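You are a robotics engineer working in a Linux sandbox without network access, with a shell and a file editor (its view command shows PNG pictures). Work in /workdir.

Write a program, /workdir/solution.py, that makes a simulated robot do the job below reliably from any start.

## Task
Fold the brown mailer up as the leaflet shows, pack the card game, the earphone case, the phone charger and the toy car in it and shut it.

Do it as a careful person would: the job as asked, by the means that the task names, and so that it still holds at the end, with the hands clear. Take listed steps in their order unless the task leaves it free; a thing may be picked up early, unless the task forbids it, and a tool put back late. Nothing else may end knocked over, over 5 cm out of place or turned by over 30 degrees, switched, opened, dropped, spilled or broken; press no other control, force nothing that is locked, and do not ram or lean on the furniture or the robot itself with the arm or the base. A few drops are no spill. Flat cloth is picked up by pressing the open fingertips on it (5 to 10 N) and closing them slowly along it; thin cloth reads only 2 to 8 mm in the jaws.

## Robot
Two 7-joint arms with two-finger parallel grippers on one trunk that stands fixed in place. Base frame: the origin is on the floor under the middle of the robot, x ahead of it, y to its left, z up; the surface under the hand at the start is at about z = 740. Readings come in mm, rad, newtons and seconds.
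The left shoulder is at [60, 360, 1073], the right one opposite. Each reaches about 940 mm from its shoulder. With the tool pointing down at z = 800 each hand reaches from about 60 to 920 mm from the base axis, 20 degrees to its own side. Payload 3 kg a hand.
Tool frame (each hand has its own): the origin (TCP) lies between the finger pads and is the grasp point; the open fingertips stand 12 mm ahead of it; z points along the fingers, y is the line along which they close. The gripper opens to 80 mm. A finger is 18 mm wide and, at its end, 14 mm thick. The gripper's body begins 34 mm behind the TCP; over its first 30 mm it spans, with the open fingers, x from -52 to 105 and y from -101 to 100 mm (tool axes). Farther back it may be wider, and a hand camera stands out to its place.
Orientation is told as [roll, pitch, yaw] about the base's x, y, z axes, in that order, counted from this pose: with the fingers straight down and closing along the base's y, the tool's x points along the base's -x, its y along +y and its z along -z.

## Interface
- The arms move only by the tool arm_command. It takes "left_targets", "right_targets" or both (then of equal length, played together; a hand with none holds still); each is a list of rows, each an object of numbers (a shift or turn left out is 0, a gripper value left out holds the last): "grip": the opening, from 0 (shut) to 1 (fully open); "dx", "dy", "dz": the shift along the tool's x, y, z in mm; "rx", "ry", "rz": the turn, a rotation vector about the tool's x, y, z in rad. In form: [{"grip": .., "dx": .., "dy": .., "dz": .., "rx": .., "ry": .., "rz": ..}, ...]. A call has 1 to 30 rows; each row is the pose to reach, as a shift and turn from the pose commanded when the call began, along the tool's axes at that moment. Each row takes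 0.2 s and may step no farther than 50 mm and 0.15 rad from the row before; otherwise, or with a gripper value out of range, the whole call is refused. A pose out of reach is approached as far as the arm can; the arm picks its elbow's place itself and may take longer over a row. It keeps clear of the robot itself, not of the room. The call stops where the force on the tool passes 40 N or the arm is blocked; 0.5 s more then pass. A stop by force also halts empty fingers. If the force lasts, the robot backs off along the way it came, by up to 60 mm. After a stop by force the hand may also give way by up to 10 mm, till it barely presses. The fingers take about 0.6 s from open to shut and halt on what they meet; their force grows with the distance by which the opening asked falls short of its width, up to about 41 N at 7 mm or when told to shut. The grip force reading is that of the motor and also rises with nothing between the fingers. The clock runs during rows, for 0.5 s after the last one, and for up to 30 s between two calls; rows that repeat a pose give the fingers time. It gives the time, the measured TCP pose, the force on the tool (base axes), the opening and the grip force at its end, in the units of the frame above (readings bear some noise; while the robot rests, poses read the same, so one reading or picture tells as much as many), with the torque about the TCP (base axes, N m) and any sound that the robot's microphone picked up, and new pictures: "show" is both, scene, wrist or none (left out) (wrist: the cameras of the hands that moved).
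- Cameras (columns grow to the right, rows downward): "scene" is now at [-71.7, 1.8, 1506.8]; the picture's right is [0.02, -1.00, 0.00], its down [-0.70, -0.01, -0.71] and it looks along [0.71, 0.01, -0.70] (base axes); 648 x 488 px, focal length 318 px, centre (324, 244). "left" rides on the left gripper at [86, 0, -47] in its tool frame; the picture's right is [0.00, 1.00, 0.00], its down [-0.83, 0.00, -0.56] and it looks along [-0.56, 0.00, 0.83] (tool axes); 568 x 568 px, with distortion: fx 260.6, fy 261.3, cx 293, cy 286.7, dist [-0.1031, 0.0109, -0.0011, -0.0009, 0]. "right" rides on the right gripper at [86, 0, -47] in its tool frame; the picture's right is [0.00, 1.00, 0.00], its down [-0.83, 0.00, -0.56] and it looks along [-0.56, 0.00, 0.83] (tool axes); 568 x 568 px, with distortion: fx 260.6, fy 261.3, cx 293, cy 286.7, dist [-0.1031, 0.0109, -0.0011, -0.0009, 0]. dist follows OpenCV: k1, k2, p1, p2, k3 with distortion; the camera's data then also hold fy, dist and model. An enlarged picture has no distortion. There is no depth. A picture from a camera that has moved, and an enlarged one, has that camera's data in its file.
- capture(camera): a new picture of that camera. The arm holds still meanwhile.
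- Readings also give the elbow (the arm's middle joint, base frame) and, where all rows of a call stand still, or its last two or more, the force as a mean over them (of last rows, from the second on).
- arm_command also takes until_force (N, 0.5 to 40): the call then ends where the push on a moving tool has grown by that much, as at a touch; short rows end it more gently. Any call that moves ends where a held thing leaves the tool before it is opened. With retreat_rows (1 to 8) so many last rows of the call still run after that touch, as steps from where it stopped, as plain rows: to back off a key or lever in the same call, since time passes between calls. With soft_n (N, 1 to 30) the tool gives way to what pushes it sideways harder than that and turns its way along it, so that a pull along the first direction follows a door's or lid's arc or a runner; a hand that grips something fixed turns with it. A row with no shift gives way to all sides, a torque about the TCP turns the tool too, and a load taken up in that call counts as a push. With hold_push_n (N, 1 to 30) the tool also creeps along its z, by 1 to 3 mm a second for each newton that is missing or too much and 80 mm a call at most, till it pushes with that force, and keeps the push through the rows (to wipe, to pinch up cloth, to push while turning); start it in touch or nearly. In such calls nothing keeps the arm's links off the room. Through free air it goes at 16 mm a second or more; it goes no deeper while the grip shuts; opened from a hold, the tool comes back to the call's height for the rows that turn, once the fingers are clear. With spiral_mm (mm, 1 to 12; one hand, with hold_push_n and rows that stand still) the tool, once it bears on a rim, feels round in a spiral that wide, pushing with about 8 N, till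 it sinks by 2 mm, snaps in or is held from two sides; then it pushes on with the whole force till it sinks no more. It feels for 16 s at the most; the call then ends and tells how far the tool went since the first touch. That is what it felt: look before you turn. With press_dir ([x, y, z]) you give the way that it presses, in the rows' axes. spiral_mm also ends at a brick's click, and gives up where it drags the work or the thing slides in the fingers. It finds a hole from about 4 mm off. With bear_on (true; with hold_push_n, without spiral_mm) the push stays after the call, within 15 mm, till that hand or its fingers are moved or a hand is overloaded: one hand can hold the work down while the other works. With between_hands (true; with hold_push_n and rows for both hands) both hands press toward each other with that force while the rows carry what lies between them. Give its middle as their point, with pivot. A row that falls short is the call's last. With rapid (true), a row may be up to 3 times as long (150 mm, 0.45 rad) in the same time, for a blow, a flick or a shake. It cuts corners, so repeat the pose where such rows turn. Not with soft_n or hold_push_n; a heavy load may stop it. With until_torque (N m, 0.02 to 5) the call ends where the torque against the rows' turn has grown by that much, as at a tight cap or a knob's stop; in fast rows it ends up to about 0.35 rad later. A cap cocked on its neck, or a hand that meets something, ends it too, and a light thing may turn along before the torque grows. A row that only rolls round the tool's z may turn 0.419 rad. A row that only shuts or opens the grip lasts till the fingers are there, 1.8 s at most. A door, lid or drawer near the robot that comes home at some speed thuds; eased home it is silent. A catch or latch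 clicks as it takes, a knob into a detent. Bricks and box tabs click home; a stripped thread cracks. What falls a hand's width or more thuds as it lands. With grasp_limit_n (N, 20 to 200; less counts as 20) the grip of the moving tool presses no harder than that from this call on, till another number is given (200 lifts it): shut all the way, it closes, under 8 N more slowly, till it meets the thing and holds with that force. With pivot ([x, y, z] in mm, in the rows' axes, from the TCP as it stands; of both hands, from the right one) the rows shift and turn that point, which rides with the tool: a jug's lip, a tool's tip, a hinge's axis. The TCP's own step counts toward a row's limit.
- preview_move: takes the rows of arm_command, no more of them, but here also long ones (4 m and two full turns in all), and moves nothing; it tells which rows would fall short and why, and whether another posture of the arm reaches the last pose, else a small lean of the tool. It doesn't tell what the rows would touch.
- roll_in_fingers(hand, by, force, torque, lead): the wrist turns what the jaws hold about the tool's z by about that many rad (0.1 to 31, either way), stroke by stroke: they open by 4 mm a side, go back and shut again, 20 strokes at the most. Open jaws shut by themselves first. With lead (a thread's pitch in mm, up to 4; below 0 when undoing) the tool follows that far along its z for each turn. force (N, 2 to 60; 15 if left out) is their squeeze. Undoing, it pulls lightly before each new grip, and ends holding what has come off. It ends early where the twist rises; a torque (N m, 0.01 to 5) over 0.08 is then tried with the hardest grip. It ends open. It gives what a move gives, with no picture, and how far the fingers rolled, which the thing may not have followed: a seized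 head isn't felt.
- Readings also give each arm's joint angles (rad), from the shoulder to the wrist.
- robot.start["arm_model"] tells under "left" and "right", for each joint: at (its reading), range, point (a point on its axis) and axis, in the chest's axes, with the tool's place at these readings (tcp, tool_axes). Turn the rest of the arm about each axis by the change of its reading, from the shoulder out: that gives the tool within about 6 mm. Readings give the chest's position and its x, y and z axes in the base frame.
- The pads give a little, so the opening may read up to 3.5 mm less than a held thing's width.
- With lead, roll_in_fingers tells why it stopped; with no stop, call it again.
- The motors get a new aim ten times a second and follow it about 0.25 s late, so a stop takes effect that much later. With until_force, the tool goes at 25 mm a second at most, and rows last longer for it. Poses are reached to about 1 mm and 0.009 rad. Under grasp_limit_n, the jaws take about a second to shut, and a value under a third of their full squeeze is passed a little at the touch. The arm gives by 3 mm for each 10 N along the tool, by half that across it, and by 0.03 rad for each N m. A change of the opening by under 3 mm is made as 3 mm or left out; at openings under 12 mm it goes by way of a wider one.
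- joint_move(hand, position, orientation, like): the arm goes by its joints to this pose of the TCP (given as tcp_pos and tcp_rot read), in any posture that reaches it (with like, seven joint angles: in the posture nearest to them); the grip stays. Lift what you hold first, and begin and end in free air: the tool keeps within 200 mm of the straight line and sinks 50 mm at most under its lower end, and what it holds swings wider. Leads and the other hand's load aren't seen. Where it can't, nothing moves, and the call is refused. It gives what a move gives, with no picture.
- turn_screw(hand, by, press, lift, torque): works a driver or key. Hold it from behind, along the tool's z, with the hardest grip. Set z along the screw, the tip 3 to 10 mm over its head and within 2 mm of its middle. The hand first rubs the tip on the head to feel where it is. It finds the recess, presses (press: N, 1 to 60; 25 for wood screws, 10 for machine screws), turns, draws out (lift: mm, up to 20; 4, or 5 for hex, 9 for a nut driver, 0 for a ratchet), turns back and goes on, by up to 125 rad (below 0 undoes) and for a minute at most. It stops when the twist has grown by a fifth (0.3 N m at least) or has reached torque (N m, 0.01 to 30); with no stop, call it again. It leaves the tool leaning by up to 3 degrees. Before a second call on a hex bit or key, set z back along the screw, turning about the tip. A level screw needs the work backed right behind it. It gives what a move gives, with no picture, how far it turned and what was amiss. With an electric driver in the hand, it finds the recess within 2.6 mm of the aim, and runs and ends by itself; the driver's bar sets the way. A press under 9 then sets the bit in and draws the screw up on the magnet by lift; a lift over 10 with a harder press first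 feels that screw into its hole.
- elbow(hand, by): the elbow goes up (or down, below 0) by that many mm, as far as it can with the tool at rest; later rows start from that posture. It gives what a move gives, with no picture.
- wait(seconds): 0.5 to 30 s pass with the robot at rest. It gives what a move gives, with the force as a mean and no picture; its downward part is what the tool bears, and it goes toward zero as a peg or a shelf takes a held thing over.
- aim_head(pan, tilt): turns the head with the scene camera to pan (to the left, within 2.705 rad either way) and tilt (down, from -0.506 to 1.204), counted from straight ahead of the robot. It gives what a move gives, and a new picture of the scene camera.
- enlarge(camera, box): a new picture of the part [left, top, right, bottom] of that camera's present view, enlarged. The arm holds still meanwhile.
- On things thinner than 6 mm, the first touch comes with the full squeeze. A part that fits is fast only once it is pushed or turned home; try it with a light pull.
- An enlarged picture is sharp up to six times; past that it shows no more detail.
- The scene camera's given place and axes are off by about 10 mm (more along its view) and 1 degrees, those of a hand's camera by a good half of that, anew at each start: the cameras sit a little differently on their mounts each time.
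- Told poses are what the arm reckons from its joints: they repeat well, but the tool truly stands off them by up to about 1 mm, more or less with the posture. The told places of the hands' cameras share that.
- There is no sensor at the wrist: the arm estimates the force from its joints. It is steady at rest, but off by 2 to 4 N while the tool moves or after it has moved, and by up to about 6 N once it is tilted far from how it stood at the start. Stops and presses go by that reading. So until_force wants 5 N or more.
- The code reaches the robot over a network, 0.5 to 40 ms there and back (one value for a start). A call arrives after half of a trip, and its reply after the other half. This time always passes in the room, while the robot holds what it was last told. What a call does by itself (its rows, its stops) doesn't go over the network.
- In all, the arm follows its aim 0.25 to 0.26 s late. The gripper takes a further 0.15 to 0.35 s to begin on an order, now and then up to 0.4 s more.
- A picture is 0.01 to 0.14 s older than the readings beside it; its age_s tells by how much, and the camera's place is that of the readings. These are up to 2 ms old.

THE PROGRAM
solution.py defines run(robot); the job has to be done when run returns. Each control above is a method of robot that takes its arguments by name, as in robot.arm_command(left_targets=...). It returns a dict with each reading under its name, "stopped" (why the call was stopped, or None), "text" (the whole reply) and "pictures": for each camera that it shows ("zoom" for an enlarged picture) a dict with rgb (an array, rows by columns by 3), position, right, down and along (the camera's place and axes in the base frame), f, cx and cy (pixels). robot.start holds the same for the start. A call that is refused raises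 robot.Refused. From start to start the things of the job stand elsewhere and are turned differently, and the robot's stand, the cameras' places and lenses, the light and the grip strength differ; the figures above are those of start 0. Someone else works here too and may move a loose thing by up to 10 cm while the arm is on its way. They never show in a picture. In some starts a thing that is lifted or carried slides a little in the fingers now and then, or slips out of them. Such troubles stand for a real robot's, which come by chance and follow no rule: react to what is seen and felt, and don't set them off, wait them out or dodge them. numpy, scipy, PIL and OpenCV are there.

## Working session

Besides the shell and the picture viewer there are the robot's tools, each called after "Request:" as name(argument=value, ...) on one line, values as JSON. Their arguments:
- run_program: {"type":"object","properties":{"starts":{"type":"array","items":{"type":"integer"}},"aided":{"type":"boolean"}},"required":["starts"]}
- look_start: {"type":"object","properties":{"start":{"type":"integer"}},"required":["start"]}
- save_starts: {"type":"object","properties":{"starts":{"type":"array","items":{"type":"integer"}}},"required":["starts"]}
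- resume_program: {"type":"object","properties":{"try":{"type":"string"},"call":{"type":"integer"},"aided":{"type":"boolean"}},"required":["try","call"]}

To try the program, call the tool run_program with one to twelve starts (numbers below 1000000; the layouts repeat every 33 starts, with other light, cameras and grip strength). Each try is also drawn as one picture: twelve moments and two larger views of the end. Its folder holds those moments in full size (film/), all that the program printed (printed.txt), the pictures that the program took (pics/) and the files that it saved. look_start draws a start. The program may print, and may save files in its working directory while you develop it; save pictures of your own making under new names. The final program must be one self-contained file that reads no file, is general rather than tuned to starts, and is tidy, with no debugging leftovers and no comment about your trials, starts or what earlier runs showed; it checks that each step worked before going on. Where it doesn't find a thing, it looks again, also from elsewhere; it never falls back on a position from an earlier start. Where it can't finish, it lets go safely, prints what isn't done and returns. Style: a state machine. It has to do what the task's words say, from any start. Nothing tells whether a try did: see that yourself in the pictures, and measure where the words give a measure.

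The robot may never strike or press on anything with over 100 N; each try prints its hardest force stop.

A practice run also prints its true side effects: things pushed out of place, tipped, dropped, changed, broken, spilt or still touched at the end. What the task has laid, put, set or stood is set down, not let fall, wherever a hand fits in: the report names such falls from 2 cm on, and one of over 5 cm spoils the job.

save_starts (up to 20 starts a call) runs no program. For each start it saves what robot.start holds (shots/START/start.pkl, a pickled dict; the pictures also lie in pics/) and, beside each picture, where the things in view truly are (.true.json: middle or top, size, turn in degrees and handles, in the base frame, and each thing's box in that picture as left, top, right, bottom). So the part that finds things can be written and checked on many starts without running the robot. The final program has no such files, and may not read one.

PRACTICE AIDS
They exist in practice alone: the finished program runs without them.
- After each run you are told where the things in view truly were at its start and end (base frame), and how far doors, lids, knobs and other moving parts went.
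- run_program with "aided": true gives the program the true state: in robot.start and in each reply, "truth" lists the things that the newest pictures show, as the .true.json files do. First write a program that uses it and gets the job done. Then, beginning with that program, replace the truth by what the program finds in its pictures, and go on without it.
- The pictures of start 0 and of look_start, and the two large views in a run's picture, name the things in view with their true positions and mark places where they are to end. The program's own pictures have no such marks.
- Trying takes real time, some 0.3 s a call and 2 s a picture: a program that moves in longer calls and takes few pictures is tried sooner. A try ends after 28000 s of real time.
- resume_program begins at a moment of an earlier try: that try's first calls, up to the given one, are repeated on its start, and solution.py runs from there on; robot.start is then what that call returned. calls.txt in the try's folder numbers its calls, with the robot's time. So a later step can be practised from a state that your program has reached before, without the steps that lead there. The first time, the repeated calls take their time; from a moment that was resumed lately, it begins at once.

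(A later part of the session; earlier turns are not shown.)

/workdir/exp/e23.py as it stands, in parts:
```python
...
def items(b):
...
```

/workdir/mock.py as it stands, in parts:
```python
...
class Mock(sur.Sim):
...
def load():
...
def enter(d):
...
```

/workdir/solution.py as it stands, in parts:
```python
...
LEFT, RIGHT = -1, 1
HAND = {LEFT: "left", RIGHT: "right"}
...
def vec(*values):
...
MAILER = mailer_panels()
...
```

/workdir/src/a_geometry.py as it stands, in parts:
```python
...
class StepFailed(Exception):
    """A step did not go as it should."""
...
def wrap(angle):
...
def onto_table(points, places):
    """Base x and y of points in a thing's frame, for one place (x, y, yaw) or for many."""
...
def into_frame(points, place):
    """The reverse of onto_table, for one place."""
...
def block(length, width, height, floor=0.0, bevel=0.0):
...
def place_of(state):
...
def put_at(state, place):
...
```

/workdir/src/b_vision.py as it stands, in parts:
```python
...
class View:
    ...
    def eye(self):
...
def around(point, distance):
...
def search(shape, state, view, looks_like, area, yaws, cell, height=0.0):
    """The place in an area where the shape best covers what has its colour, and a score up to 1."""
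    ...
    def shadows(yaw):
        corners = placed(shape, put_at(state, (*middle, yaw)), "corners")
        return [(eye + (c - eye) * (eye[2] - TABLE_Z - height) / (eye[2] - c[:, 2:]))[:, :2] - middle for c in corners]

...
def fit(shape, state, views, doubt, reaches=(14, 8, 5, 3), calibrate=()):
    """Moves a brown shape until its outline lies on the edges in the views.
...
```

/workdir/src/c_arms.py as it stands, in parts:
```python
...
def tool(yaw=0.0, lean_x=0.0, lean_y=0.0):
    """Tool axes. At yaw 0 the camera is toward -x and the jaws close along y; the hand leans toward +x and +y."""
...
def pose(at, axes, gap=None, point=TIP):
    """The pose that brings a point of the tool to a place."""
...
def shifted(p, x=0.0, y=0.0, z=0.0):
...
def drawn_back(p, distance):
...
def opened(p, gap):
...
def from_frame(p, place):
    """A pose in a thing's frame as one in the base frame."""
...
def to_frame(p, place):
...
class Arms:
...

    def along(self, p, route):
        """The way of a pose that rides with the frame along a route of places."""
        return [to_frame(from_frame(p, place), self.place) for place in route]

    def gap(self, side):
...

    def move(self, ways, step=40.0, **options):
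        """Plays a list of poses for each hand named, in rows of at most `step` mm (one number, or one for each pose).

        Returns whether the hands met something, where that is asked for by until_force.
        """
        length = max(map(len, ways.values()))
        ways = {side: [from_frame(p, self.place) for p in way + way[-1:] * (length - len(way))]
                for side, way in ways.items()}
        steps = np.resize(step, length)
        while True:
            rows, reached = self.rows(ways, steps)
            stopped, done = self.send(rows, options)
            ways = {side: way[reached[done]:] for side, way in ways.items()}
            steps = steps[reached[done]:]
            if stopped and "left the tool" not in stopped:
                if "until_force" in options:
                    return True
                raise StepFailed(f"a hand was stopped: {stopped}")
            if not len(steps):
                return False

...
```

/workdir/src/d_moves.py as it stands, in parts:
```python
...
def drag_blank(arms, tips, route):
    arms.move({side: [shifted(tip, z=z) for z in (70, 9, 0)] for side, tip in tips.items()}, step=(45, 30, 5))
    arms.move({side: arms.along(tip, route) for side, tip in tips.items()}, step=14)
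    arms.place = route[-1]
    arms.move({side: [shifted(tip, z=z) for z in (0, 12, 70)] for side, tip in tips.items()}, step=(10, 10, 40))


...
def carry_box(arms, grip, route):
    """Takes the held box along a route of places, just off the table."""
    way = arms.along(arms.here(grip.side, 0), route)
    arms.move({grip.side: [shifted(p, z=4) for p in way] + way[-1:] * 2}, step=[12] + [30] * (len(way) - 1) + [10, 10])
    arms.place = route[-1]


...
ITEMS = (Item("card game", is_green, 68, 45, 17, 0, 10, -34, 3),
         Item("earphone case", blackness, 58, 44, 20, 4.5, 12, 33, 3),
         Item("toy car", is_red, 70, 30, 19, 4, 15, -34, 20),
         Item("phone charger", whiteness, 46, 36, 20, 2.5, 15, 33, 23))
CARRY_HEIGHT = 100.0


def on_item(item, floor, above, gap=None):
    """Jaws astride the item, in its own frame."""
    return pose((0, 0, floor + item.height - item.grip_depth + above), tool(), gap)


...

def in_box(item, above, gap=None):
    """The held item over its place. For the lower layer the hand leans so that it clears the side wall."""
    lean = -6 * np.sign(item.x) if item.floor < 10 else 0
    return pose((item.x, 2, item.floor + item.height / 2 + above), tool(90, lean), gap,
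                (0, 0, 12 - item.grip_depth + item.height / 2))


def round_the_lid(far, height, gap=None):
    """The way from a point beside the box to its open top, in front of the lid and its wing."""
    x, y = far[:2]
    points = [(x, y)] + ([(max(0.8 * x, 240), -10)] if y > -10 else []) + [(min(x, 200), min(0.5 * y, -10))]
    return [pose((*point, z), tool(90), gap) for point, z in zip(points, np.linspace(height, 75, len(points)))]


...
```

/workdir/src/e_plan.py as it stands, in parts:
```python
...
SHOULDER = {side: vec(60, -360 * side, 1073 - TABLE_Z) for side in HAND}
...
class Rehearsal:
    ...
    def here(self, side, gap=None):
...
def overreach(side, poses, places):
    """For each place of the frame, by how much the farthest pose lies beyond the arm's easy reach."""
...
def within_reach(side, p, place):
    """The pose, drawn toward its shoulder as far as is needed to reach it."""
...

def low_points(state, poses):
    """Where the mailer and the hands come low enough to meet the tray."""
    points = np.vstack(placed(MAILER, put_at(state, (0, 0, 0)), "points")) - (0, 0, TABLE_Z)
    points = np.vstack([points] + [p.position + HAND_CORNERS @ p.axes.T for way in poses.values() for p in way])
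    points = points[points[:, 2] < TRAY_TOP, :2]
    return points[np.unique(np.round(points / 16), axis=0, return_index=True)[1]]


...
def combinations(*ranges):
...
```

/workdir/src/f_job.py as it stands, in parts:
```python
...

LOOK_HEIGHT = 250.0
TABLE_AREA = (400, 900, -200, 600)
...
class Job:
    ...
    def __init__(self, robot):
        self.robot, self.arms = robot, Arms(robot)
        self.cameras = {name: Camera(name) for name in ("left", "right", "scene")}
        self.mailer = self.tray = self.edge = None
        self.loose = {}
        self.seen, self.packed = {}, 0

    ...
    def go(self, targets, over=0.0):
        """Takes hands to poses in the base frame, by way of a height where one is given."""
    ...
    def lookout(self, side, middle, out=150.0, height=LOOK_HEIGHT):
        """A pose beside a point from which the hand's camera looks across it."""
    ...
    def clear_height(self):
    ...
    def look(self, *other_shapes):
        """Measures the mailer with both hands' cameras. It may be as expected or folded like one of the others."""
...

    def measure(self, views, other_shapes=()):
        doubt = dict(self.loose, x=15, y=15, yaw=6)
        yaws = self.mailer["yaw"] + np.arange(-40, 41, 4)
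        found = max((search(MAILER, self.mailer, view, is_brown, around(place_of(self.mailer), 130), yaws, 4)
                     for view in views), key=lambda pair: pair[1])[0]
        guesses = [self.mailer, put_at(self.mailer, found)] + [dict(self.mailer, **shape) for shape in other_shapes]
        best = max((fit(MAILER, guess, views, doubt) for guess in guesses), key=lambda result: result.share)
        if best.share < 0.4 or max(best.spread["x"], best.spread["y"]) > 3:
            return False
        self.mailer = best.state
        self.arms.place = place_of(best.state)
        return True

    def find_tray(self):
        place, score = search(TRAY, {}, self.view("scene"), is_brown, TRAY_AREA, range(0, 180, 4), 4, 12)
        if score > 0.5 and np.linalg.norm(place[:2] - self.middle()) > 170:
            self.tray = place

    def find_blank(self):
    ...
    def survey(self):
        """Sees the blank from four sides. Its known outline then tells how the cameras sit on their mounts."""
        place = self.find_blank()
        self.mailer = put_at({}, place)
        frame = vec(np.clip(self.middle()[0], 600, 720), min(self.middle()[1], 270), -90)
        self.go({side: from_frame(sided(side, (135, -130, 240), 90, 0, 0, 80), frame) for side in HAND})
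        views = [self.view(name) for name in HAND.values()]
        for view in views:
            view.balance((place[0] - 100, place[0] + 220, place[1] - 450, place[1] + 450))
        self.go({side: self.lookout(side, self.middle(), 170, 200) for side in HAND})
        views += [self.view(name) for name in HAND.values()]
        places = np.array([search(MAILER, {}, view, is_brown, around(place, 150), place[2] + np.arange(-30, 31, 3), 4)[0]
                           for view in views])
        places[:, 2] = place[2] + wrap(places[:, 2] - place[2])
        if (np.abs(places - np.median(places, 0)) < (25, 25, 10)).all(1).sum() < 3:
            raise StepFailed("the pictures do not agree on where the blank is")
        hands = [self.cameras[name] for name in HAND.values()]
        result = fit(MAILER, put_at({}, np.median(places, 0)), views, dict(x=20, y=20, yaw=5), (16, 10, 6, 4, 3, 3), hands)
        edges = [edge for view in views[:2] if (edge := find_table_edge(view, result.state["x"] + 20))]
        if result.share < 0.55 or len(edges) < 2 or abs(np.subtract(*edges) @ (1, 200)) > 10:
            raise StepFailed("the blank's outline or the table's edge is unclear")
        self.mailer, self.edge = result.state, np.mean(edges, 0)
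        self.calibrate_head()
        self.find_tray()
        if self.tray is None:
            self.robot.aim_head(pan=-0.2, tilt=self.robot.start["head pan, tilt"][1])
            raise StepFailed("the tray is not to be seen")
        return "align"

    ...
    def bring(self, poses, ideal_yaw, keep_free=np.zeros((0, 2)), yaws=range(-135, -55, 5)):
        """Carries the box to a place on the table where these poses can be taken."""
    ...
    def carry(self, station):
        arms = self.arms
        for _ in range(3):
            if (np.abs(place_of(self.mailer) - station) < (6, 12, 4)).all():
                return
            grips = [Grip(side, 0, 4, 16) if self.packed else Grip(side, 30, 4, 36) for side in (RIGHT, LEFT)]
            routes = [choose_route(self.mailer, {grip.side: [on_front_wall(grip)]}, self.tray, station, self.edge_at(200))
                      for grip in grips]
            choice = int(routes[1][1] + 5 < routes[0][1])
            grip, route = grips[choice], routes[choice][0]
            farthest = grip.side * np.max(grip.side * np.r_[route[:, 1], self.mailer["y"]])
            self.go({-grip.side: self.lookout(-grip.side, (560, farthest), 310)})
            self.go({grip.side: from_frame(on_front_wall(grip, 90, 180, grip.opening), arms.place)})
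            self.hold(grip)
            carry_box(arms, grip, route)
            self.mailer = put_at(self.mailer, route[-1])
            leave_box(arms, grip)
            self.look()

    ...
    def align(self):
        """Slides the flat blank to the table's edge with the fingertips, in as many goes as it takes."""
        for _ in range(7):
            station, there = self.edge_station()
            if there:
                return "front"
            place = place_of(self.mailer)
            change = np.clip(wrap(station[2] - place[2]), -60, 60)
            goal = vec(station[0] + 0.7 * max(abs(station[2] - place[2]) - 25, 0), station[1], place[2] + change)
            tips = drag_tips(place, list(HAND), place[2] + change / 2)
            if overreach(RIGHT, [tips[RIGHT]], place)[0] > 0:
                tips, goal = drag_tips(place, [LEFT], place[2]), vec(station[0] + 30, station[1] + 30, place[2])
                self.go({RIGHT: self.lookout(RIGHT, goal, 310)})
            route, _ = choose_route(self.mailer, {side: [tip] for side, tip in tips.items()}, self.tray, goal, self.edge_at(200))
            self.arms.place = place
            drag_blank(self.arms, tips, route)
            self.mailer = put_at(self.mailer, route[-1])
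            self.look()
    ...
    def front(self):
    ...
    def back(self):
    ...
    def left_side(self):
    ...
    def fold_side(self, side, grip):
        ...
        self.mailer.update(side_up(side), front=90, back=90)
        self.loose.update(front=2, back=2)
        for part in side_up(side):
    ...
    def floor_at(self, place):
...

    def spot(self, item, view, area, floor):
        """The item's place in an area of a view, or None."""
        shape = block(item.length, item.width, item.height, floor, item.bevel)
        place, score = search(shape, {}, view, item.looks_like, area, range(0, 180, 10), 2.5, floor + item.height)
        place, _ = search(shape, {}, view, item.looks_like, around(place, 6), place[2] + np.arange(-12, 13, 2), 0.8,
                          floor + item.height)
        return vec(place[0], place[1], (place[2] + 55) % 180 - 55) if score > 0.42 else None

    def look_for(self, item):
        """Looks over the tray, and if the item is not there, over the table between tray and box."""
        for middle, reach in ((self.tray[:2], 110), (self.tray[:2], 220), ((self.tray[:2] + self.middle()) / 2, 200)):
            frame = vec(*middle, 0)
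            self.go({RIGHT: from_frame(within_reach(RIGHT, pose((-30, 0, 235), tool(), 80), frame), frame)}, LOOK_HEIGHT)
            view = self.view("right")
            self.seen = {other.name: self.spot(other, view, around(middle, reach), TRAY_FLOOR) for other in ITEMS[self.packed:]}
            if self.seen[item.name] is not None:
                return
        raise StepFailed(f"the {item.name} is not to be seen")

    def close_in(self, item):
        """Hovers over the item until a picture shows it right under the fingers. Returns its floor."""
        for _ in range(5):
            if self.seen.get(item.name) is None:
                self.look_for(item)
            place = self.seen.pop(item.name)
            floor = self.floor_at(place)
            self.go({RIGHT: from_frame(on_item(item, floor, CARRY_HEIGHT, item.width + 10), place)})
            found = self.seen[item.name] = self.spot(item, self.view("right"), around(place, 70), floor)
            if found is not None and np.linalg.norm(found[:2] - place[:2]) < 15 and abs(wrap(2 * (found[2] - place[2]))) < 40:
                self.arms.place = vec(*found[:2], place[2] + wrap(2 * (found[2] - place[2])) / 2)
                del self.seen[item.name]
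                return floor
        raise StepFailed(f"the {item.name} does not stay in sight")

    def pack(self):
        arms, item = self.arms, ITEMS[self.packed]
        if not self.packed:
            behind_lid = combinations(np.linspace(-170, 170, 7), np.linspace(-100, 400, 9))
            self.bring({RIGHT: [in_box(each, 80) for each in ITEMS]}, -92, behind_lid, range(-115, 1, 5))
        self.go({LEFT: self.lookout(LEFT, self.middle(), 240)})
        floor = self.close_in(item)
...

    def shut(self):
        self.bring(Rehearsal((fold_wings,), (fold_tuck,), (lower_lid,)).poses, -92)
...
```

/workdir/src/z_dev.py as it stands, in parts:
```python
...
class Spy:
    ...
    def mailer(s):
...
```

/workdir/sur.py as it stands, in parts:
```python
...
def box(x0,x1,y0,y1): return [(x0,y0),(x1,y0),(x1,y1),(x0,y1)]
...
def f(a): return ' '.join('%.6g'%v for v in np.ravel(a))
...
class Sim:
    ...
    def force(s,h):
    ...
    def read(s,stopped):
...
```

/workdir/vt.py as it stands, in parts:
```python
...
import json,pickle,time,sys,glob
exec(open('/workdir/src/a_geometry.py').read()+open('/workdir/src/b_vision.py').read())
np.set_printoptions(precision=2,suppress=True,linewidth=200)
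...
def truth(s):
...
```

```bash
cd /workdir && ls exp runs | tr '\n' ' '; grep -l -i "drag" exp/*; for f in $(grep -l -i "drag" exp/* | tail -3); do echo "== $f"; grep -n -i -A12 "def drag" $f | cut -c1-220 | head -30; done
```

```text
exp: e1.py e10.py e11.py e12.py e13.py e14.py e15.py e16.py e17.py e18.py e19.py e2.py e20.py e21.py e22.py e23.py e24.py e25.py e3.py e4.py e5.py e6.py e7.py e8.py e9.py s1.py  runs: 002_start0 003_start0 004_start1 005_start1 006_start1 007_start1 008_start1 009_start1 010_start1 011_start1 012_start1 013_start3 014_start3 015_start3 016_start3 017_start3 018_start3 019_start3 020_start3 021_start3 022_start3 023_start3 024_start3 025_start3 026_start3 027_start3 028_start3 029_start3 030_start3 031_start3 032_start3 033_start3 034_start3 035_start3 036_start3 037_start0 037_start11 037_start16 037_start18 037_start7 037_start9 exp/e11.py
exp/e13.py
exp/e14.py
== exp/e11.py
== exp/e13.py
1:def drag(b,x,y,w,step=14):
2-    x0,y0,w0=b.pose['centre'][0],b.pose['centre'][1],b.pose['yaw']
3-    a=(90-(w0+w)/2)*D; u=V(np.cos(a),np.sin(a),0)*122
4-    def at(f,z):
5-        o=V(x0+(x-x0)*f,y0+(y-y0)*f,740+z); M=Rz(w0+(w-w0)*f); out={}
6-        for h,s in (('left',1),('right',-1)):
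7-            R=T(0,0,20*s); out[h]=(o+s*M@u-R@V(0,14*s,12),R,0)
8-        return out
9-    def go(l,**kw): b.run({h:[p[h] for p in l] for h in HANDS},**kw)
10-    go([at(0,70),at(0,9)],say=False,step=48)
11-    go([at(0,0)],step=5)
12-    go([at(f,0) for f in np.linspace(0,1,9)[1:]],step=step)
13-    go([at(1,30)],step=20,say=False)
== exp/e14.py
1:def drag(b,x,y,w,step=14):
2-    x0,y0,w0=b.pose['centre'][0],b.pose['centre'][1],b.pose['yaw']
3-    a=(90-(w0+w)/2)*D; u=V(np.cos(a),np.sin(a),0)*125+0
4-    if abs(np.sin(a))>.9: u=u*.85
5-    def at(f,z):
6-        o=V(x0+(x-x0)*f,y0+(y-y0)*f,740+z); M=Rz(w0+(w-w0)*f); out={}
7-        for h,s in (('left',1),('right',-1)):
8-            R=T(0,0,20*s); out[h]=(o+M@(s*u+V(20,25,0))-R@V(0,14*s,12),R,0)
9-        return out
10-    def go(l,**kw): b.run({h:[p[h] for p in l] for h in HANDS},**kw)
11-    go([at(0,50),at(0,9)],say=False,step=48)
12-    go([at(0,.5)],step=5,say=False)
13-    go([at(f,.5) for f in np.linspace(0,1,5)[1:]],step=step)
```

```bash
cd /workdir && for r in 020 021 022 023 024; do echo == $r; head -14 runs/${r}_start3/printed.txt | cut -c1-230; done
```

```text
== 020
 t=3 l tip[0.4 0.2 2.9] F[-3.9  3.7 11.3] g79.9
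 t=6 l tip[ 1.  -1.5  2.8] F[ 2.4 -1.9  6.4] g79.9
les: [-0.073, -0.232, 0.0, 2.426, 0.0, 0.948, -0.073]
right_elbow: [68.0, -361.1, 1399.1]
left joints allow a turn about the tool's z of: [4.014, -2.967]
chest position: [-0.0, -0.1, 1073.0]
chest axes: [[1.0, 0.0, 0.0001], [0.0, 1.0, 0.0001], [-0.0001, -0.0001, 1.0]]
head pan, tilt: [-0.087, 0.846]
  TRUTH drag ([581.0, 81.0, 741.0], 2.0, 0) Lo=0 Lt=-0 Li=-0 Ro=0 F=0 B=0 lid=-0 LFe=0 LBe=0 RBe=0
 t=8 l tip[0.5 1.6 2.8] F[ 0.8 -0.9  7.4] g79.7
oint angles: [-0.073, -0.232, 0.0, 2.426, 0.0, 0.948, -0.073]
right_elbow: [67.8, -361.1, 1400.1]
left joints allow a turn about the tool's z of: [4.538, -2.443]
chest position: [-0.0, 0.0, 1073.0]
== 021
pos light slow t=3 l tip[0.1 0.3 2.9] F[0.7 0.4 3.6] g79.9
 t=6 l tip[ 0.2 -0.2  2.8] F[-0.1 -0.6  3.8] g79.9
  => pos light slow (0, 40) 0 got 2.0 14.0 1.0
pos light fast t=8 l tip[ 0.3 -0.3  2.8] F[0.1 0.5 2. ] g79.9
 t=10 l tip[0.  0.  2.8] F[0.7 2.  9. ] g79.9
  => pos light fast (-40, 0) 0 got -14.0 -1.0 -1.0
pos light rot t=12 l tip[0.3 0.6 2.8] F[ 0.1 -0.4  4.1] g79.9
 t=15 l tip[-0.1  0.3  2.8] F[-0.2  1.5  3.9] g79.9
  => pos light rot (0, 0) 25 got -3.0 0.0 0.0
pos firm t=18 l tip[ 0.2 -0.4  2.7] F[-6.1  1.5 14.6] g79.7
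 t=21 l tip[ 1.1 -3.6  2.8] F[-1.3 -4.  11.9] g79.9
  => pos firm (0, 40) 0 got 3.0 23.0 0.0
pos firm rot t=24 l tip[ 0.7 -0.1  2.9] F[-2.4  2.8 16. ] g79.9
 t=27 l tip[ 2.  -1.4  2.9] F[ 3.2  1.5 12.3] g79.9
== 022
  => side tr y (0, 40) 0 got 1.0 20.0 1.0 [-1.5  2.1  8.7] 2.645793938011138 [ 0.6 -3.6  7.4] [ 0.9 -1.3  2.6]
  => side tr x (-40, 0) 0 got -23.0 -1.0 -1.0 [-0.8  0.1  5. ] 2.7545305148220223 [4.7 0.7 8. ] [1.4 0.  3.1]
  => side rot base (0, 0) 25 got -1.0 -1.0 1.0 [-1.3  1.4  5.5] 2.8457939380111834 [ 1.1 -0.5  6.9] [ 1.5 -0.2  2.8]
   OFF left 54.9 0.36
   TXT ['left hand out of reach, approached as far as the arm can: row 2 (row 2: the arm is stretched; short by 3.0 mm and 0.017 rad)']
  => side rot top (0, 0) -25 got -1.0 0.0 -2.0 [-1.9 -0.1  5.6] 2.6457939380111384 [1.6 1.2 4.4] [143.1  55.1   2.6]
   OFF left 52.4 0.335
   TXT ['left hand out of reach, approached as far as the arm can: row 1 (row 1: the arm is stretched; short by 16.0 mm and 0.105 rad)']
  => corner -y (0, -40) 0 got -10.0 -39.0 -1.0 [-2.6 -0.   7. ] 2.285121250229963 [ 0.1  4.3 10. ] [-0.1  1.3  2.3]
  => corner x (40, 0) 0 got 38.0 -1.0 2.0 [-0.7  0.6  6.5] 2.485121250229895 [-1.9  1.1  8. ] [-1.6  0.2  2.3]
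  => corner y fast (0, 80) 0 got 1.0 73.0 -1.0 [-0.8  0.4  7.5] 2.1913074991067556 [ 1.6 -2.5  6. ] [-0.1 -1.6  2.1]
== 023
 t=4 l tip[88.3 70.3  7.2] F[-0.9 -0.2  4.8] g0.0 r tip[-87.6 -70.1   7.4] F[-2.5  0.3  5.3] g0.0
 t=9 l tip[-156.4  179.5    7.2] F[5.5 1.8 8.4] g0.0 r tip[ 0.  17.7  7.7] F[-4.2 -5.3 10.8] g0.0
  TRUTH drag ([531.0, 151.0, 742.0], 64.0, 0) Lo=0 F=-0 B=-0 lid=0 tuck=0 LFe=0 LBe=0 RBe=0 Lw=0 Rw=0
 t=12 r tip[-60.2  30.6  60.4] F[-0.9  1.7  0.6] g30.0 l tip[ 60.2 200.8  59.9] F[ 0.7 -0.   0.1] g0.0
   TXT ['stops so far: 1, the hardest at 41 N', 'stopped in row 4 (right hand): the force on the tool passed its limit at 41 N (the readings are from after the stop); the commanded pose is now the measured one']
 t=13 r tip[-60.7  40.    3.5] F[-0.3  1.2  0. ] g30.0
   TXT ['stops so far: 1, the hardest at 41 N']
 t=15 l tip[ 59.6 197.9 -23.8] F[-1.9 -1.4 11.4] g0.0
  TRUTH 20 ([528.0, 157.0, 752.0], 67.0, 6) Lo=6 Lt=0 Li=0 B=-2 lid=-30 tuck=0 LFe=6 LBe=6 RBe=0 Rw=8
   OFF left 23.6 0.11
   TXT ['left hand out of reach, approached as far as the arm can: row 2 (row 2: joint 6 at its end (1 is at the shoulder); short by 10.0 mm and 0.052 rad)', 'stops so far: 1, the hardest at 41 N']
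 t=16 l tip[ 58.9 193.5 -33.5] F[-4.   0.7 11.4] g0.0
  TRUTH 40 ([527.0, 160.0, 754.0], 69.0, 8) Lo=8 Lt=0 Li=0 B=-2 lid=-41 tuck=0 LBe=7 RBe=0 Lw=0 Rw=10
   OFF left 51.7 0.278
== 024
 t=8 l tip[-121.7  219.7    7.1] F[ 2.9 -0.9  5.5] g0.0 r tip[-137.9   33.1    7.4] F[ 1.4 -1.8  4.9] g0.0
  TRUTH drag ([465.0, 146.0, 742.0], 3.0, 0) F=-0 B=-0 lid=-0 tuck=0 LFe=0 RFe=0 LBe=0 RBe=0 Lw=0 Rw=0
 t=12 l tip[ 15.9 121.5   7.2] F[ 2.  -0.7  3.9] g0.0 r tip[  0.4 -64.6   7.4] F[-0.2 -1.9  3.7] g0.0
  TRUTH drag ([453.0, 149.0, 742.0], 0.0, 0) Ro=0 F=-0 B=-0 lid=0 tuck=0 LFe=0 RFe=0 RBe=0 Lw=0 Rw=0
 t=18 l tip[30.1 40.3  5.7] F[-5.4 -0.3 21.7] g70.3 r tip[ -57.5 -127.2  -19.4] F[-1.2  0.3  0.3] g0.0
 t=21 r tip[-57.7 -52.7  39.7] F[-10.1 -29.4   5.9] g0.0
  TRUTH 120 ([456.0, 161.0, 758.0], -2.0, 17) Lo=-0 Lt=-0 Ro=3 Rt=-0 F=49 B=17 lid=0 LFe=0 RFe=-0 RBe=0
 t=23 l tip[ 29.7 160.6  69.9] F[0.4 1.2 0.2] g70.3
 t=26 r tip[-57.1 -15.1   2. ] F[-1.5  0.1  0.8] g0.0
  TRUTH 180 ([435.0, 245.0, 746.0], 7.0, 30) Lo=-1 Ro=-0 Rt=-0 Ri=0 F=11 B=3 lid=0 LFe=0 RBe=-1 Rw=0
  TRUTH rel ([415.0, 244.0, 732.0], 16.0, 33) Ro=-1 Rt=-0 Ri=0 F=18 B=2 lid=-0 LFe=0 RFe=-0 RBe=-1 Rw=0
 t=33 r tip[-56.7 -15.4   1.2] F[-2.1 -0.8  0.4] g0.0
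  TRUTH 180 ([412.0, 245.0, 730.0], 16.0, 33) Lo=-1 Lt=-0 Ro=-1 Rt=-0 Ri=0 F=18 B=2 LFe=0 RFe=-0 RBe=-1
  TRUTH rel ([410.0, 245.0, 729.0], 15.0, 33) Lo=-1 Ro=-1 Rt=-0 Ri=0 F=18 B=2 LFe=0 RFe=-0 RBe=-1 Rw=0
```

```bash
cd /workdir && cat > m1.py <<'E'
import mock,sys,numpy as np,cv2,sur,mujoco
i=int(sys.argv[1]); mock.enter(f'/workdir/mock/{i}'); G=mock.load(); s=mock.Mock(i,pose=(560,262,2)); job=G['DevJob'](G['Spy'](s)); G['_JOB'][0]=job
job.survey(); job.front(); job.back(); s.all=1
tk=s.tick; n=[0]
def tick(*a,**k):
    tk(*a,**k); n[0]+=1
    if n[0]%30==0:
        F={h:s.force(h) for h in s.cmd}
        if max(np.linalg.norm(f) for f in F.values())>.2:
            c6=np.zeros(6); C={}
            for j in range(s.d.ncon):
                c=s.d.contact[j]; mujoco.mj_contactForce(s.m,s.d,j,c6); k=s.m.geom(c.geom1).name+'>'+s.m.geom(c.geom2).name; C[k]=C.get(k,0)+c6[0]
            q=s.truth(); print('%.1f'%s.d.time,[f.round(0) for f in F.values()],'%.0f %.0f %.1f %.0f t%.1f'%(q['x'],q['y'],q['z'],q['yaw'],q['tilt']),'B%.0f'%q['ang']['B'],{k:round(v,1) for k,v in C.items() if v>.6 and 'pad' not in k})
s.tick=tick
def stop(*a): raise Exception('done')
G['fold_ears']=stop
try: job.left_side()
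except Exception as e: print(e)
E
python m1.py 7 | cut -c1-200 | head -40
```

```text
Traceback (most recent call last):
  File "/workdir/m1.py", line 3, in <module>
    job.survey(); job.front(); job.back(); s.all=1
                  ~~~~~~~~~^^
  File "<string>", line 1396, in state
  File "<string>", line 1210, in front
StepFailed: the front wall does not stay up
```

```bash
cd /workdir && python - <<'E'
p='src/f_job.py'; s=open(p).read()
s=s.replace("""        self.mailer, self.edge = result.state, np.mean(edges, 0)
""","""        self.mailer, self.edge = result.state, np.mean(edges, 0)
        self.arms.place = place_of(self.mailer)
""")
open(p,'w').write(s)
E
python m1.py 7 | cut -c1-200 | head -40
```

```text
done
```

```bash
cd /workdir && sed -i 's/>.2:/>-1:/; s/%30==0/%60==0/' m1.py && python m1.py 7 | cut -c1-200 | head -60; cut -c1-200 mock/7/log.txt
```

```text
done
SURVEY  #0 t0
FRONT  #9 t6
    look #19 t24 ok 0.98 cpu0.4 front=82 x=560 y=263 | ERR 0.2 0.0 0.1 
BACK  #19 t24
      touch left.box>tuck:11 left.box>lid:3 left.box>Lw:2 right.pilot>tuck:3 right.box>lid:7 right.box>tuck:2
    look #31 t59 ok 0.83 cpu0.7 front=79 back=87 lid=-12 x=565 y=251 | ERR -0.4 0.0 0.0 Lbaea=-8 Rbaea=-7
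LEFT_SIDE  #31 t59
```

```bash
cd /workdir && python - <<'E'
s=open('m1.py').read()
s=s.replace("G['fold_ears']=stop","G['leave_box']=stop").replace('>-1:','>.2:').replace('%60==0','%30==0')
open('m1.py','w').write(s)
E
python m1.py 7 | cut -c1-200 | head -60; cut -c1-200 mock/7/log.txt | tail -3
```

```text
66.5 [array([ 0., -2.,  4.]), array([0., 0., 0.])] 565 251 741.4 2 t0.0 B85 {'table>base': np.float64(5.0)}
66.8 [array([-0., -0.,  5.]), array([0., 0., 0.])] 565 251 741.4 2 t0.0 B85 {'table>base': np.float64(5.7)}
67.1 [array([-0., -1.,  6.]), array([0., 0., 0.])] 565 251 741.4 2 t0.0 B85 {'table>base': np.float64(5.9)}
67.9 [array([-0.,  0.,  6.]), array([0., 0., 0.])] 565 251 741.4 2 t0.0 B85 {'table>base': np.float64(6.0)}
68.2 [array([ 2., -5., 10.]), array([0., 0., 0.])] 565 257 741.4 1 t0.0 B83 {'table>base': np.float64(11.4)}
69.1 [array([0., 0., 0.]), array([0., 0., 0.])] 562 309 742.4 -11 t1.0 B75 {}
69.4 [array([-0., -1.,  1.]), array([0., 0., 0.])] 561 332 742.4 -18 t1.0 B72 {'table>base': np.float64(2.0)}
69.7 [array([-0., -0.,  1.]), array([0., 0., 0.])] 561 351 742.4 -24 t1.0 B70 {'table>Ro': np.float64(1.1)}
70.6 [array([-1., -0.,  1.]), array([0., 0., 0.])] 562 378 742.4 -43 t1.0 B69 {'table>Lo': np.float64(1.2)}
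70.9 [array([-0.,  0., -0.]), array([0., 0., 0.])] 564 373 742.5 -49 t1.0 B69 {}
71.2 [array([-0.,  0., -0.]), array([0., 0., 0.])] 567 362 742.4 -56 t1.0 B68 {}
71.5 [array([-1.,  1.,  1.]), array([0., 0., 0.])] 571 344 742.4 -62 t1.0 B66 {'table>Lo': np.float64(2.0)}
71.8 [array([-0.,  1.,  1.]), array([0., 0., 0.])] 575 319 742.4 -68 t1.0 B65 {'table>Lo': np.float64(0.6), 'table>Ro': np.float64(1.6)}
72.1 [array([-1.,  1.,  1.]), array([0., 0., 0.])] 580 290 742.4 -75 t1.0 B64 {'table>Lo': np.float64(1.1), 'table>Ro': np.float64(1.7)}
72.7 [array([-0.,  1.,  1.]), array([0., 0., 0.])] 591 217 742.4 -88 t1.0 B63 {'table>Lo': np.float64(1.2), 'table>Ro': np.float64(1.1)}
73.0 [array([-0.,  1.,  1.]), array([0., 0., 0.])] 597 176 742.4 -94 t1.0 B63 {'table>Ro': np.float64(2.4)}
done
    look #31 t59 ok 0.83 cpu0.7 front=79 back=87 lid=-12 x=565 y=251 | ERR -0.4 0.0 0.0 Lbaea=-8 Rbaea=-7
LEFT_SIDE  #31 t59
    station [ 602.  140. -100.] tray [790.  28.  76.]
```

```bash
cd /workdir && cat > ed.py <<'E'
def ed(p,*pairs):
    p='/workdir/src/'+p; s=open(p).read()
    for a,b in zip(pairs[::2],pairs[1::2]):
        assert s.count(a)==1,(s.count(a),a); s=s.replace(a,b)
    open(p,'w').write(s)
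def between(p,a,b,new):
    p='/workdir/src/'+p; s=open(p).read(); assert s.count(a)==1,(s.count(a),a); i=s.index(a); j=s.index(b,i+1) if b else len(s); open(p,'w').write(s[:i]+new+s[j:])
E
python - <<'E'
from ed import *
ed('c_arms.py',
'''    def along(self, p, route):
        """The way of a pose that rides with the frame along a route of places."""
        return [to_frame(from_frame(p, place), self.place) for place in route]
''','''    def follow(self, poses, route, step):
        """Takes the frame along a route of places, with hands that ride in it, as far as they get."""
        ways = {side: [to_frame(from_frame(p, place), self.place) for place in route] for side, p in poses.items()}
        self.place = route[-max(self.move(ways, step, may_stop=True), 1)]
''',
'def move(self, ways, step=40.0, **options):','def move(self, ways, step=40.0, may_stop=False, **options):',
'Returns whether the hands met something, where that is asked for by until_force.','Where a stop is allowed for, by may_stop or until_force, it returns how many poses were not reached.',
'''                if "until_force" in options:
                    return True
''','''                if may_stop or "until_force" in options:
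                    return max(len(steps), 1)
''','''                return False
''','''                return 0
''')
ed('d_moves.py',
'''    arms.move({side: arms.along(tip, route) for side, tip in tips.items()}, step=14)
    arms.place = route[-1]
    arms.move({side: [shifted(tip, z=z) for z in (0, 12, 70)] for side, tip in tips.items()}, step=(10, 10, 40))
''','''    arms.follow(tips, route, step=14)
    arms.move({side: [shifted(arms.here(side), z=z) for z in (12, 70)] for side in tips}, step=(10, 40))
''','''    way = arms.along(arms.here(grip.side, 0), route)
    arms.move({grip.side: [shifted(p, z=4) for p in way] + way[-1:] * 2}, step=[12] + [30] * (len(way) - 1) + [10, 10])
    arms.place = route[-1]
''','''    arms.follow({grip.side: shifted(arms.here(grip.side, 0), z=4)}, route, step=[12] + [30] * (len(route) - 1))
    arms.move({grip.side: [shifted(arms.here(grip.side, 0), z=-4)]})
''')
between('d_moves.py','def on_item(','def in_box(','''def on_item(item, floor, axes, above=0.0, gap=None):
    """Jaws astride the item, in its own frame."""
    return drawn_back(pose((0, 0, floor + item.height - item.grip_depth), axes, gap), above)


def pick_item(arms, side, item, floor, axes):
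    grip = on_item(item, floor, axes, 0, item.width + 10)
    arms.move({side: [drawn_back(grip, item.grip_depth + 12)]}, step=30)
    if arms.move({side: [grip]}, step=8, until_force=9):
        raise StepFailed(f"a finger came down on something beside the {item.name}")
    arms.move({side: [opened(grip, 0)]}, grasp_limit_n=25)
    if abs(arms.gap(side) - item.width) > 7:
        raise StepFailed(f"the fingers did not close on the {item.name}")
    arms.move({side: [shifted(opened(grip, None), z=z) for z in (15, 35)]}, step=(8, 20))


''')
between('d_moves.py','def round_the_lid(','# ----','''def round_the_lid(far, first, last):
    """The way from a point beside the box to its open top, in front of the lid and its wing, between two heights."""
    x, y = far[:2]
    points = [(x, y)] + ([(max(0.8 * x, 240), -10)] if y > -10 else []) + [(min(x, 200), min(0.5 * y, -10))]
    return [pose((*point, z), tool(90)) for point, z in zip(points, np.linspace(first, last, len(points)))]


def put_item(arms, side, item):
    arms.move({side: [in_box(item, 22)]}, step=25)
    arms.move({side: [in_box(item, -2)]}, step=5, until_force=7)
    if arms.here(side).position[2] - in_box(item, 0).position[2] > 15:
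        raise StepFailed(f"the {item.name} met something above its place")
    wide = arms.here(side, item.width + 8)
    arms.move({side: [wide, wide, wide, drawn_back(wide, 25), in_box(item, 110 - item.floor)]}, step=(10, 10, 10, 12, 30))


''')
ed('b_vision.py','/ (eye[2] - c[:, 2:]))','/ (eye[2] - c[:, 2:]).clip(60))')
ed('e_plan.py','def low_points(','''def pick_axes(side, item, floor, place):
    """The tool's axes in an item's frame: upright, or leaning toward the shoulder as far as it takes to reach."""
    toward = into_frame(SHOULDER[side], place)
    for angle in range(0, 41, 4):
        axes = tool(0, *np.clip(angle * toward / np.linalg.norm(toward), (-20, -13), (20, 13)))
        if overreach(side, [on_item(item, floor, axes)], place)[0] <= 0:
            break
    return axes


def low_points(''')
between('f_job.py','    def measure(','    def find_tray(','''    def measure(self, views, other_shapes=()):
        def best_of(guesses):
            fits = [fit(MAILER, guess, views, dict(self.loose, x=15, y=15, yaw=6)) for guess in guesses]
            return max(fits, key=lambda result: result.share)

        guesses = [dict(self.mailer, **shape) for shape in ({}, *other_shapes)]
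        best = best_of(guesses)
        if best.share < 0.6:
            area, yaws = around(place_of(self.mailer), 130), self.mailer["yaw"] + np.arange(-40, 41, 4)
            places = [search(MAILER, self.mailer, view, is_brown, area, yaws, 4)[0] for view in views]
            best = best_of([best.state] + [put_at(guess, place) for guess in guesses for place in places])
        if best.share < 0.4 or max(best.spread["x"], best.spread["y"]) > 3:
            return False
        self.mailer = best.state
        self.arms.place = place_of(best.state)
        return True

''')
ed('f_job.py','''            carry_box(arms, grip, route)
            self.mailer = put_at(self.mailer, route[-1])''','''            carry_box(arms, grip, route)
            self.mailer = put_at(self.mailer, arms.place)''',
'''            self.arms.place = place
            drag_blank(self.arms, tips, route)
            self.mailer = put_at(self.mailer, route[-1])''','''            drag_blank(self.arms, tips, route)
            self.mailer = put_at(self.mailer, self.arms.place)''',
'self.loose.update(front=2, back=2)','self.loose.update(front=4, back=4)',
'self.seen, self.packed = {}, 0','self.seen, self.packed, self.packer = {}, 0, RIGHT')
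between('f_job.py','    def spot(','    def shut(','''    def spot(self, item, view, area, floor):
        """The item's place in an area of a view, or None. Its yaw is the one that points away from the shoulder."""
        shape, top = block(item.length, item.width, item.height, floor, item.bevel), floor + item.height
        place, score = search(shape, {}, view, item.looks_like, area, range(0, 180, 10), 2.5, top)
        place, _ = search(shape, {}, view, item.looks_like, around(place, 6), place[2] + np.arange(-12, 13, 2), 0.8, top)
        if into_frame(SHOULDER[self.packer], place)[0] > 0:
            place[2] = wrap(place[2] + 180)
        return place if score > 0.42 else None

    def look_for(self, item):
        """Looks over the tray, and if the item is not there, over the table between tray and box."""
        side = self.packer
        for middle, reach in ((self.tray[:2], 110), (self.tray[:2], 220), ((self.tray[:2] + self.middle()) / 2, 200)):
            frame = vec(*middle, 0)
            self.go({side: from_frame(within_reach(side, pose((-30, 0, 235), tool(), 80), frame), frame)}, LOOK_HEIGHT)
            view = self.view(HAND[side])
            self.seen = {other.name: self.spot(other, view, around(middle, reach), TRAY_FLOOR) for other in ITEMS[self.packed:]}
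            if self.seen[item.name] is not None:
                return
        raise StepFailed(f"the {item.name} is not to be seen")

    def take(self, item):
        """Hovers over the item until a picture shows it right under the fingers, and picks it up."""
        side = self.packer
        for _ in range(5):
            if self.seen.get(item.name) is None:
                self.look_for(item)
            place = self.seen.pop(item.name)
            floor = self.floor_at(place)
            axes = pick_axes(side, item, floor, place)
            self.go({side: from_frame(on_item(item, floor, axes, HOVER, item.width + 10), place)})
            found = self.spot(item, self.view(HAND[side]), around(place, 70), floor)
            if found is not None and np.linalg.norm(found[:2] - place[:2]) < 15 and abs(wrap(2 * (found[2] - place[2]))) < 40:
                self.arms.place = vec(*found[:2], place[2] + wrap(2 * (found[2] - place[2])) / 2)
                return pick_item(self.arms, side, item, floor, axes)
            self.seen[item.name] = found
        raise StepFailed(f"the {item.name} does not stay in sight")

    def pack(self):
        arms, item = self.arms, ITEMS[self.packed]
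        if not self.packed:
            self.packer = LEFT if self.tray[1] > -45 else RIGHT
            behind_lid = combinations(np.linspace(-170, 170, 7), np.linspace(-100, 400, 9))
            self.bring({self.packer: [in_box(each, 20) for each in ITEMS]}, -92, behind_lid, range(-115, -30, 5))
        side = self.packer
        self.go({-side: self.lookout(LEFT, self.middle(), 240) if side == RIGHT else self.lookout(RIGHT, self.tray, 380)},
                self.clear_height())
        self.take(item)
        arms.place = place_of(self.mailer)
        arms.move({side: round_the_lid(arms.here(side).position, 55, 85) + [in_box(item, 80 - item.floor)]}, step=35)
        if arms.gap(side) < item.width - 8:
            raise StepFailed(f"the {item.name} slipped out of the fingers")
        put_item(arms, side, item)
        views = [self.view(HAND[side]), self.view(HAND[-side])]
        self.measure(views)
        target = onto_table([(item.x, 2)], arms.place)[0]
        if self.spot(item, views[0], around(target, 15), item.floor) is None:
            raise StepFailed(f"the {item.name} is not at its place in the box")
        self.packed += 1
        if self.packed == len(ITEMS):
            arms.move({side: [arms.here(side)]}, grasp_limit_n=200)
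            self.look()
            return "shut"
        following = self.seen.get(ITEMS[self.packed].name)
        way = round_the_lid(into_frame(self.tray if following is None else following, arms.place), 125, 125)
        arms.move({side: way[:0:-1]}, step=48)
        return "pack"

''')
ed('d_moves.py','CARRY_HEIGHT = 100.0\n','')
ed('f_job.py','LOOK_HEIGHT = 250.0','LOOK_HEIGHT, HOVER = 250.0, 100.0')
E
(time timeout 500 python mock.py 9 > o1.txt 2>&1 & time timeout 500 python mock.py 7 > o2.txt 2>&1; wait); grep -v "spot\|look" o1.txt | cut -c1-230; echo ======; grep -v "spot\|look" o2.txt | cut -c1-330
```

```text
Trouble with packing the four things: the earphone case is not to be seen
Trouble with packing the four things: the earphone case is not to be seen
Trouble with packing the four things: the earphone case is not to be seen
Trouble with packing the four things: the earphone case is not to be seen
Not done: packing the four things, shutting the lid
SURVEY  #0 t0
ALIGN  #9 t6 edge [478.   0.] tray [746. -96.  80.]
FRONT  #24 t25
BACK  #33 t43
      touch left.box>tuck:9 left.box>lid:3 left.box>Lw:2 right.pilot>tuck:3 right.box>lid:6 right.box>tuck:2
LEFT_SIDE  #45 t78
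    station [570. 120. -95.] tray [746. -96.  80.]
    OVERRIDE
    fold_ears #65 t122 g30/2 front=89 back=83 lid=-17 Lfrea=92 Lbaea=84 x=573 y=121 yaw=-95
      TXT 68 ['heard: click, click']
    roll_side #69 t133 g9/2 front=90 back=83 lid=-13 Lfrea=91 Lbaea=91 Lwa=89 Lto=90 Linwa=90 x=570 y=121 yaw=-95
RIGHT_SIDE  #75 t139
    station [569.4 121.1 -95. ] tray [870. 160. 176.]
      TXT 83 ['stopped: touch']
      touch right.box>Rw:5 right.cam>tray3:2 right.box>lid:2
    fold_ears #85 t162 g2/30 front=88 back=90 lid=-20 Lfrea=90 Lbaea=89 Lwa=90 Lto=90 Linwa=90 Rfrea=92 Rbaea=90 Rwi=3 x=574 y=120 yaw=-94
      TXT 88 ['heard: click, click']
    roll_side #89 t173 g2/9 front=89 back=88 lid=-19 Lfrea=90 Lbaea=89 Lwa=90 Lto=90 Linwa=90 Rfrea=90 Rbaea=90 Rwa=90 Rto=90 Rinwa=90 Rwi=3 x=571 y=121 yaw=-95
PACK  #95 t180
    station [570. 390. -70.] tray [870. 160. 176.]
PACK 1 #125 t221
    FAILED StepFailed: the earphone case is not to be seen
    failed #133 t228 g80/80 front=85 back=85 lid=-18 Lfrea=89 Lbaea=89 Lwa=90 Lto=90 Linwa=90 Rfrea=90 Rbaea=90 Rwa=90 Rto=90 Rinwa=90 Rwi=3 x=570 y=389 yaw=-70
PACK 1 #139 t234
    FAILED StepFailed: the earphone case is not to be seen
    failed #147 t244 g80/80 front=85 back=85 lid=-18 Lfrea=89 Lbaea=89 Lwa=90 Lto=90 Linwa=90 Rfrea=90 Rbaea=90 Rwa=90 Rto=90 Rinwa=90 Rwi=3 x=570 y=389 yaw=-70
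PACK 1 #153 t250
    FAILED StepFailed: the earphone case is not to be seen
    failed #161 t260 g80/80 front=85 back=85 lid=-18 Lfrea=89 Lbaea=89 Lwa=90 Lto=90 Linwa=90 Rfrea=90 Rbaea=90 Rwa=90 Rto=90 Rinwa=90 Rwi=3 x=570 y=389 yaw=-70
PACK 1 #167 t265
    FAILED StepFailed: the earphone case is not to be seen
    failed #175 t275 g80/80 front=85 back=85 lid=-18 Lfrea=89 Lbaea=89 Lwa=90 Lto=90 Linwa=90 Rfrea=90 Rbaea=90 Rwa=90 Rto=90 Rinwa=90 Rwi=3 x=570 y=389 yaw=-70

IK []
======
Trouble with folding the right side: a hand was stopped: stopped: force
Trouble with packing the four things: a finger came down on something beside the card game
Trouble with packing the four things: the toy car met something above its place
Trouble with packing the four things: a finger came down on something beside the toy car
Trouble with packing the four things: a finger came down on something beside the toy car
Trouble with packing the four things: a finger came down on something beside the toy car
Not done: packing the four things, shutting the lid
SURVEY  #0 t0
ALIGN  #9 t6 edge [527.   -0.3] tray [790.  28.  76.]
      TXT 12 ['stopped: force']
FRONT  #40 t43
BACK  #49 t62
      touch left.box>tuck:9 left.box>lid:3 left.box>Lw:2 right.pilot>tuck:2 right.box>lid:5 right.box>tuck:2
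LEFT_SIDE  #61 t96
    station [ 597.8  110.  -100. ] tray [790.  28.  76.]
      TXT 66 ['stopped: force']
    OVERRIDE
    fold_ears #91 t154 g30/2 front=90 back=83 lid=-17 Lfrea=92 Lbaea=85 x=599 y=109 yaw=-101
      TXT 94 ['heard: click, click']
    roll_side #95 t165 g9/2 front=91 back=83 lid=-13 Lfrea=90 Lbaea=90 Lwa=90 Lto=90 Linwa=90 x=597 y=108 yaw=-101
RIGHT_SIDE  #101 t171
    station [ 597.8   60.  -100. ] tray [790.  28.  76.]
      TXT 118 ['stopped: force']
    FAILED StepFailed: a hand was stopped: stopped: force
      touch right.box>Rw:7 right.box>lid:1
    failed #119 t205 g2/2 front=89 back=84 lid=-18 Lfrea=90 Lbaea=90 Lwa=90 Lto=90 Linwa=90 Rfrea=85 Rbaea=91 Rwi=3 x=595 y=61 yaw=-98
      touch right.box>Rw:7 right.box>lid:4
RIGHT_SIDE  #125 t213
    station [ 597.8   60.  -100. ] tray [790.  28.  76.]
      TXT 143 ['stopped: touch']
      touch right.box>Rw:6 right.palm>Rw:2
    fold_ears #145 t250 g2/30 front=90 back=85 lid=-31 Lfrea=90 Lbaea=89 Lwa=90 Lto=90 Linwa=90 Rfrea=87 Rbaea=90 Rwi=39 x=593 y=57 yaw=-102
      TXT 148 ['heard: click, click']
    roll_side #149 t261 g2/9 front=91 back=85 lid=-29 Lfrea=90 Lbaea=89 Lwa=90 Lto=90 Linwa=90 Rfrea=89 Rbaea=90 Rwa=90 Rto=90 Rinwa=90 Rwi=39 x=593 y=59 yaw=-102
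PACK  #155 t268
    station [587.8 330.  -90. ] tray [790.  28.  76.]
      TXT 173 ['stopped: touch']
    FAILED StepFailed: a finger came down on something beside the card game
    failed #174 t293 g55/80 front=85 back=85 lid=-27 Lfrea=90 Lbaea=89 Lwa=90 Lto=90 Linwa=90 Rfrea=89 Rbaea=90 Rwa=90 Rto=90 Rinwa=90 Rwi=39 x=589 y=329 yaw=-92
PACK  #180 t300
    station [588.5 328.9 -92.3] tray [790.  28.  76.]
      touch left.palm>Lt:7
PACK 1 #198 t324
      TXT 208 ['stopped: touch']
PACK 2 #213 t342
      TXT 223 ['stopped: touch']
    FAILED StepFailed: the toy car met something above its place
    failed #224 t356 g31/80 front=85 back=85 lid=-27 Lfrea=89 Lbaea=89 Lwa=90 Lto=90 Linwa=90 Rfrea=89 Rbaea=90 Rwa=90 Rto=90 Rinwa=90 Rwi=39 x=589 y=328 yaw=-92
PACK 2 #230 t363
      TXT 241 ['stopped: touch']
    FAILED StepFailed: a finger came down on something beside the toy car
    failed #242 t378 g40/80 front=85 back=85 lid=-26 Lfrea=89 Lbaea=89 Lwa=90 Lto=90 Linwa=90 Rfrea=89 Rbaea=90 Rwa=90 Rto=90 Rinwa=90 Rwi=39 x=589 y=328 yaw=-92
PACK 2 #248 t385
      TXT 259 ['stopped: touch']
    FAILED StepFailed: a finger came down on something beside the toy car
    failed #260 t399 g40/80 front=85 back=85 lid=-26 Lfrea=89 Lbaea=89 Lwa=90 Lto=90 Linwa=90 Rfrea=89 Rbaea=90 Rwa=90 Rto=90 Rinwa=90 Rwi=39 x=589 y=329 yaw=-92
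PACK 2 #266 t406
      TXT 277 ['stopped: touch']
    FAILED StepFailed: a finger came down on something beside the toy car
    failed #278 t421 g40/80 front=85 back=85 lid=-26 Lfrea=90 Lbaea=89 Lwa=90 Lto=90 Linwa=90 Rfrea=89 Rbaea=90 Rwa=90 Rto=90 Rinwa=90 Rwi=39 x=589 y=329 yaw=-92

IK ['l t350 [845, 55, 807] -1.0']
real	1m17.503s
user	1m16.505s
sys	0m0.324s

real	2m12.505s
user	3m27.954s
sys	0m0.758s
```

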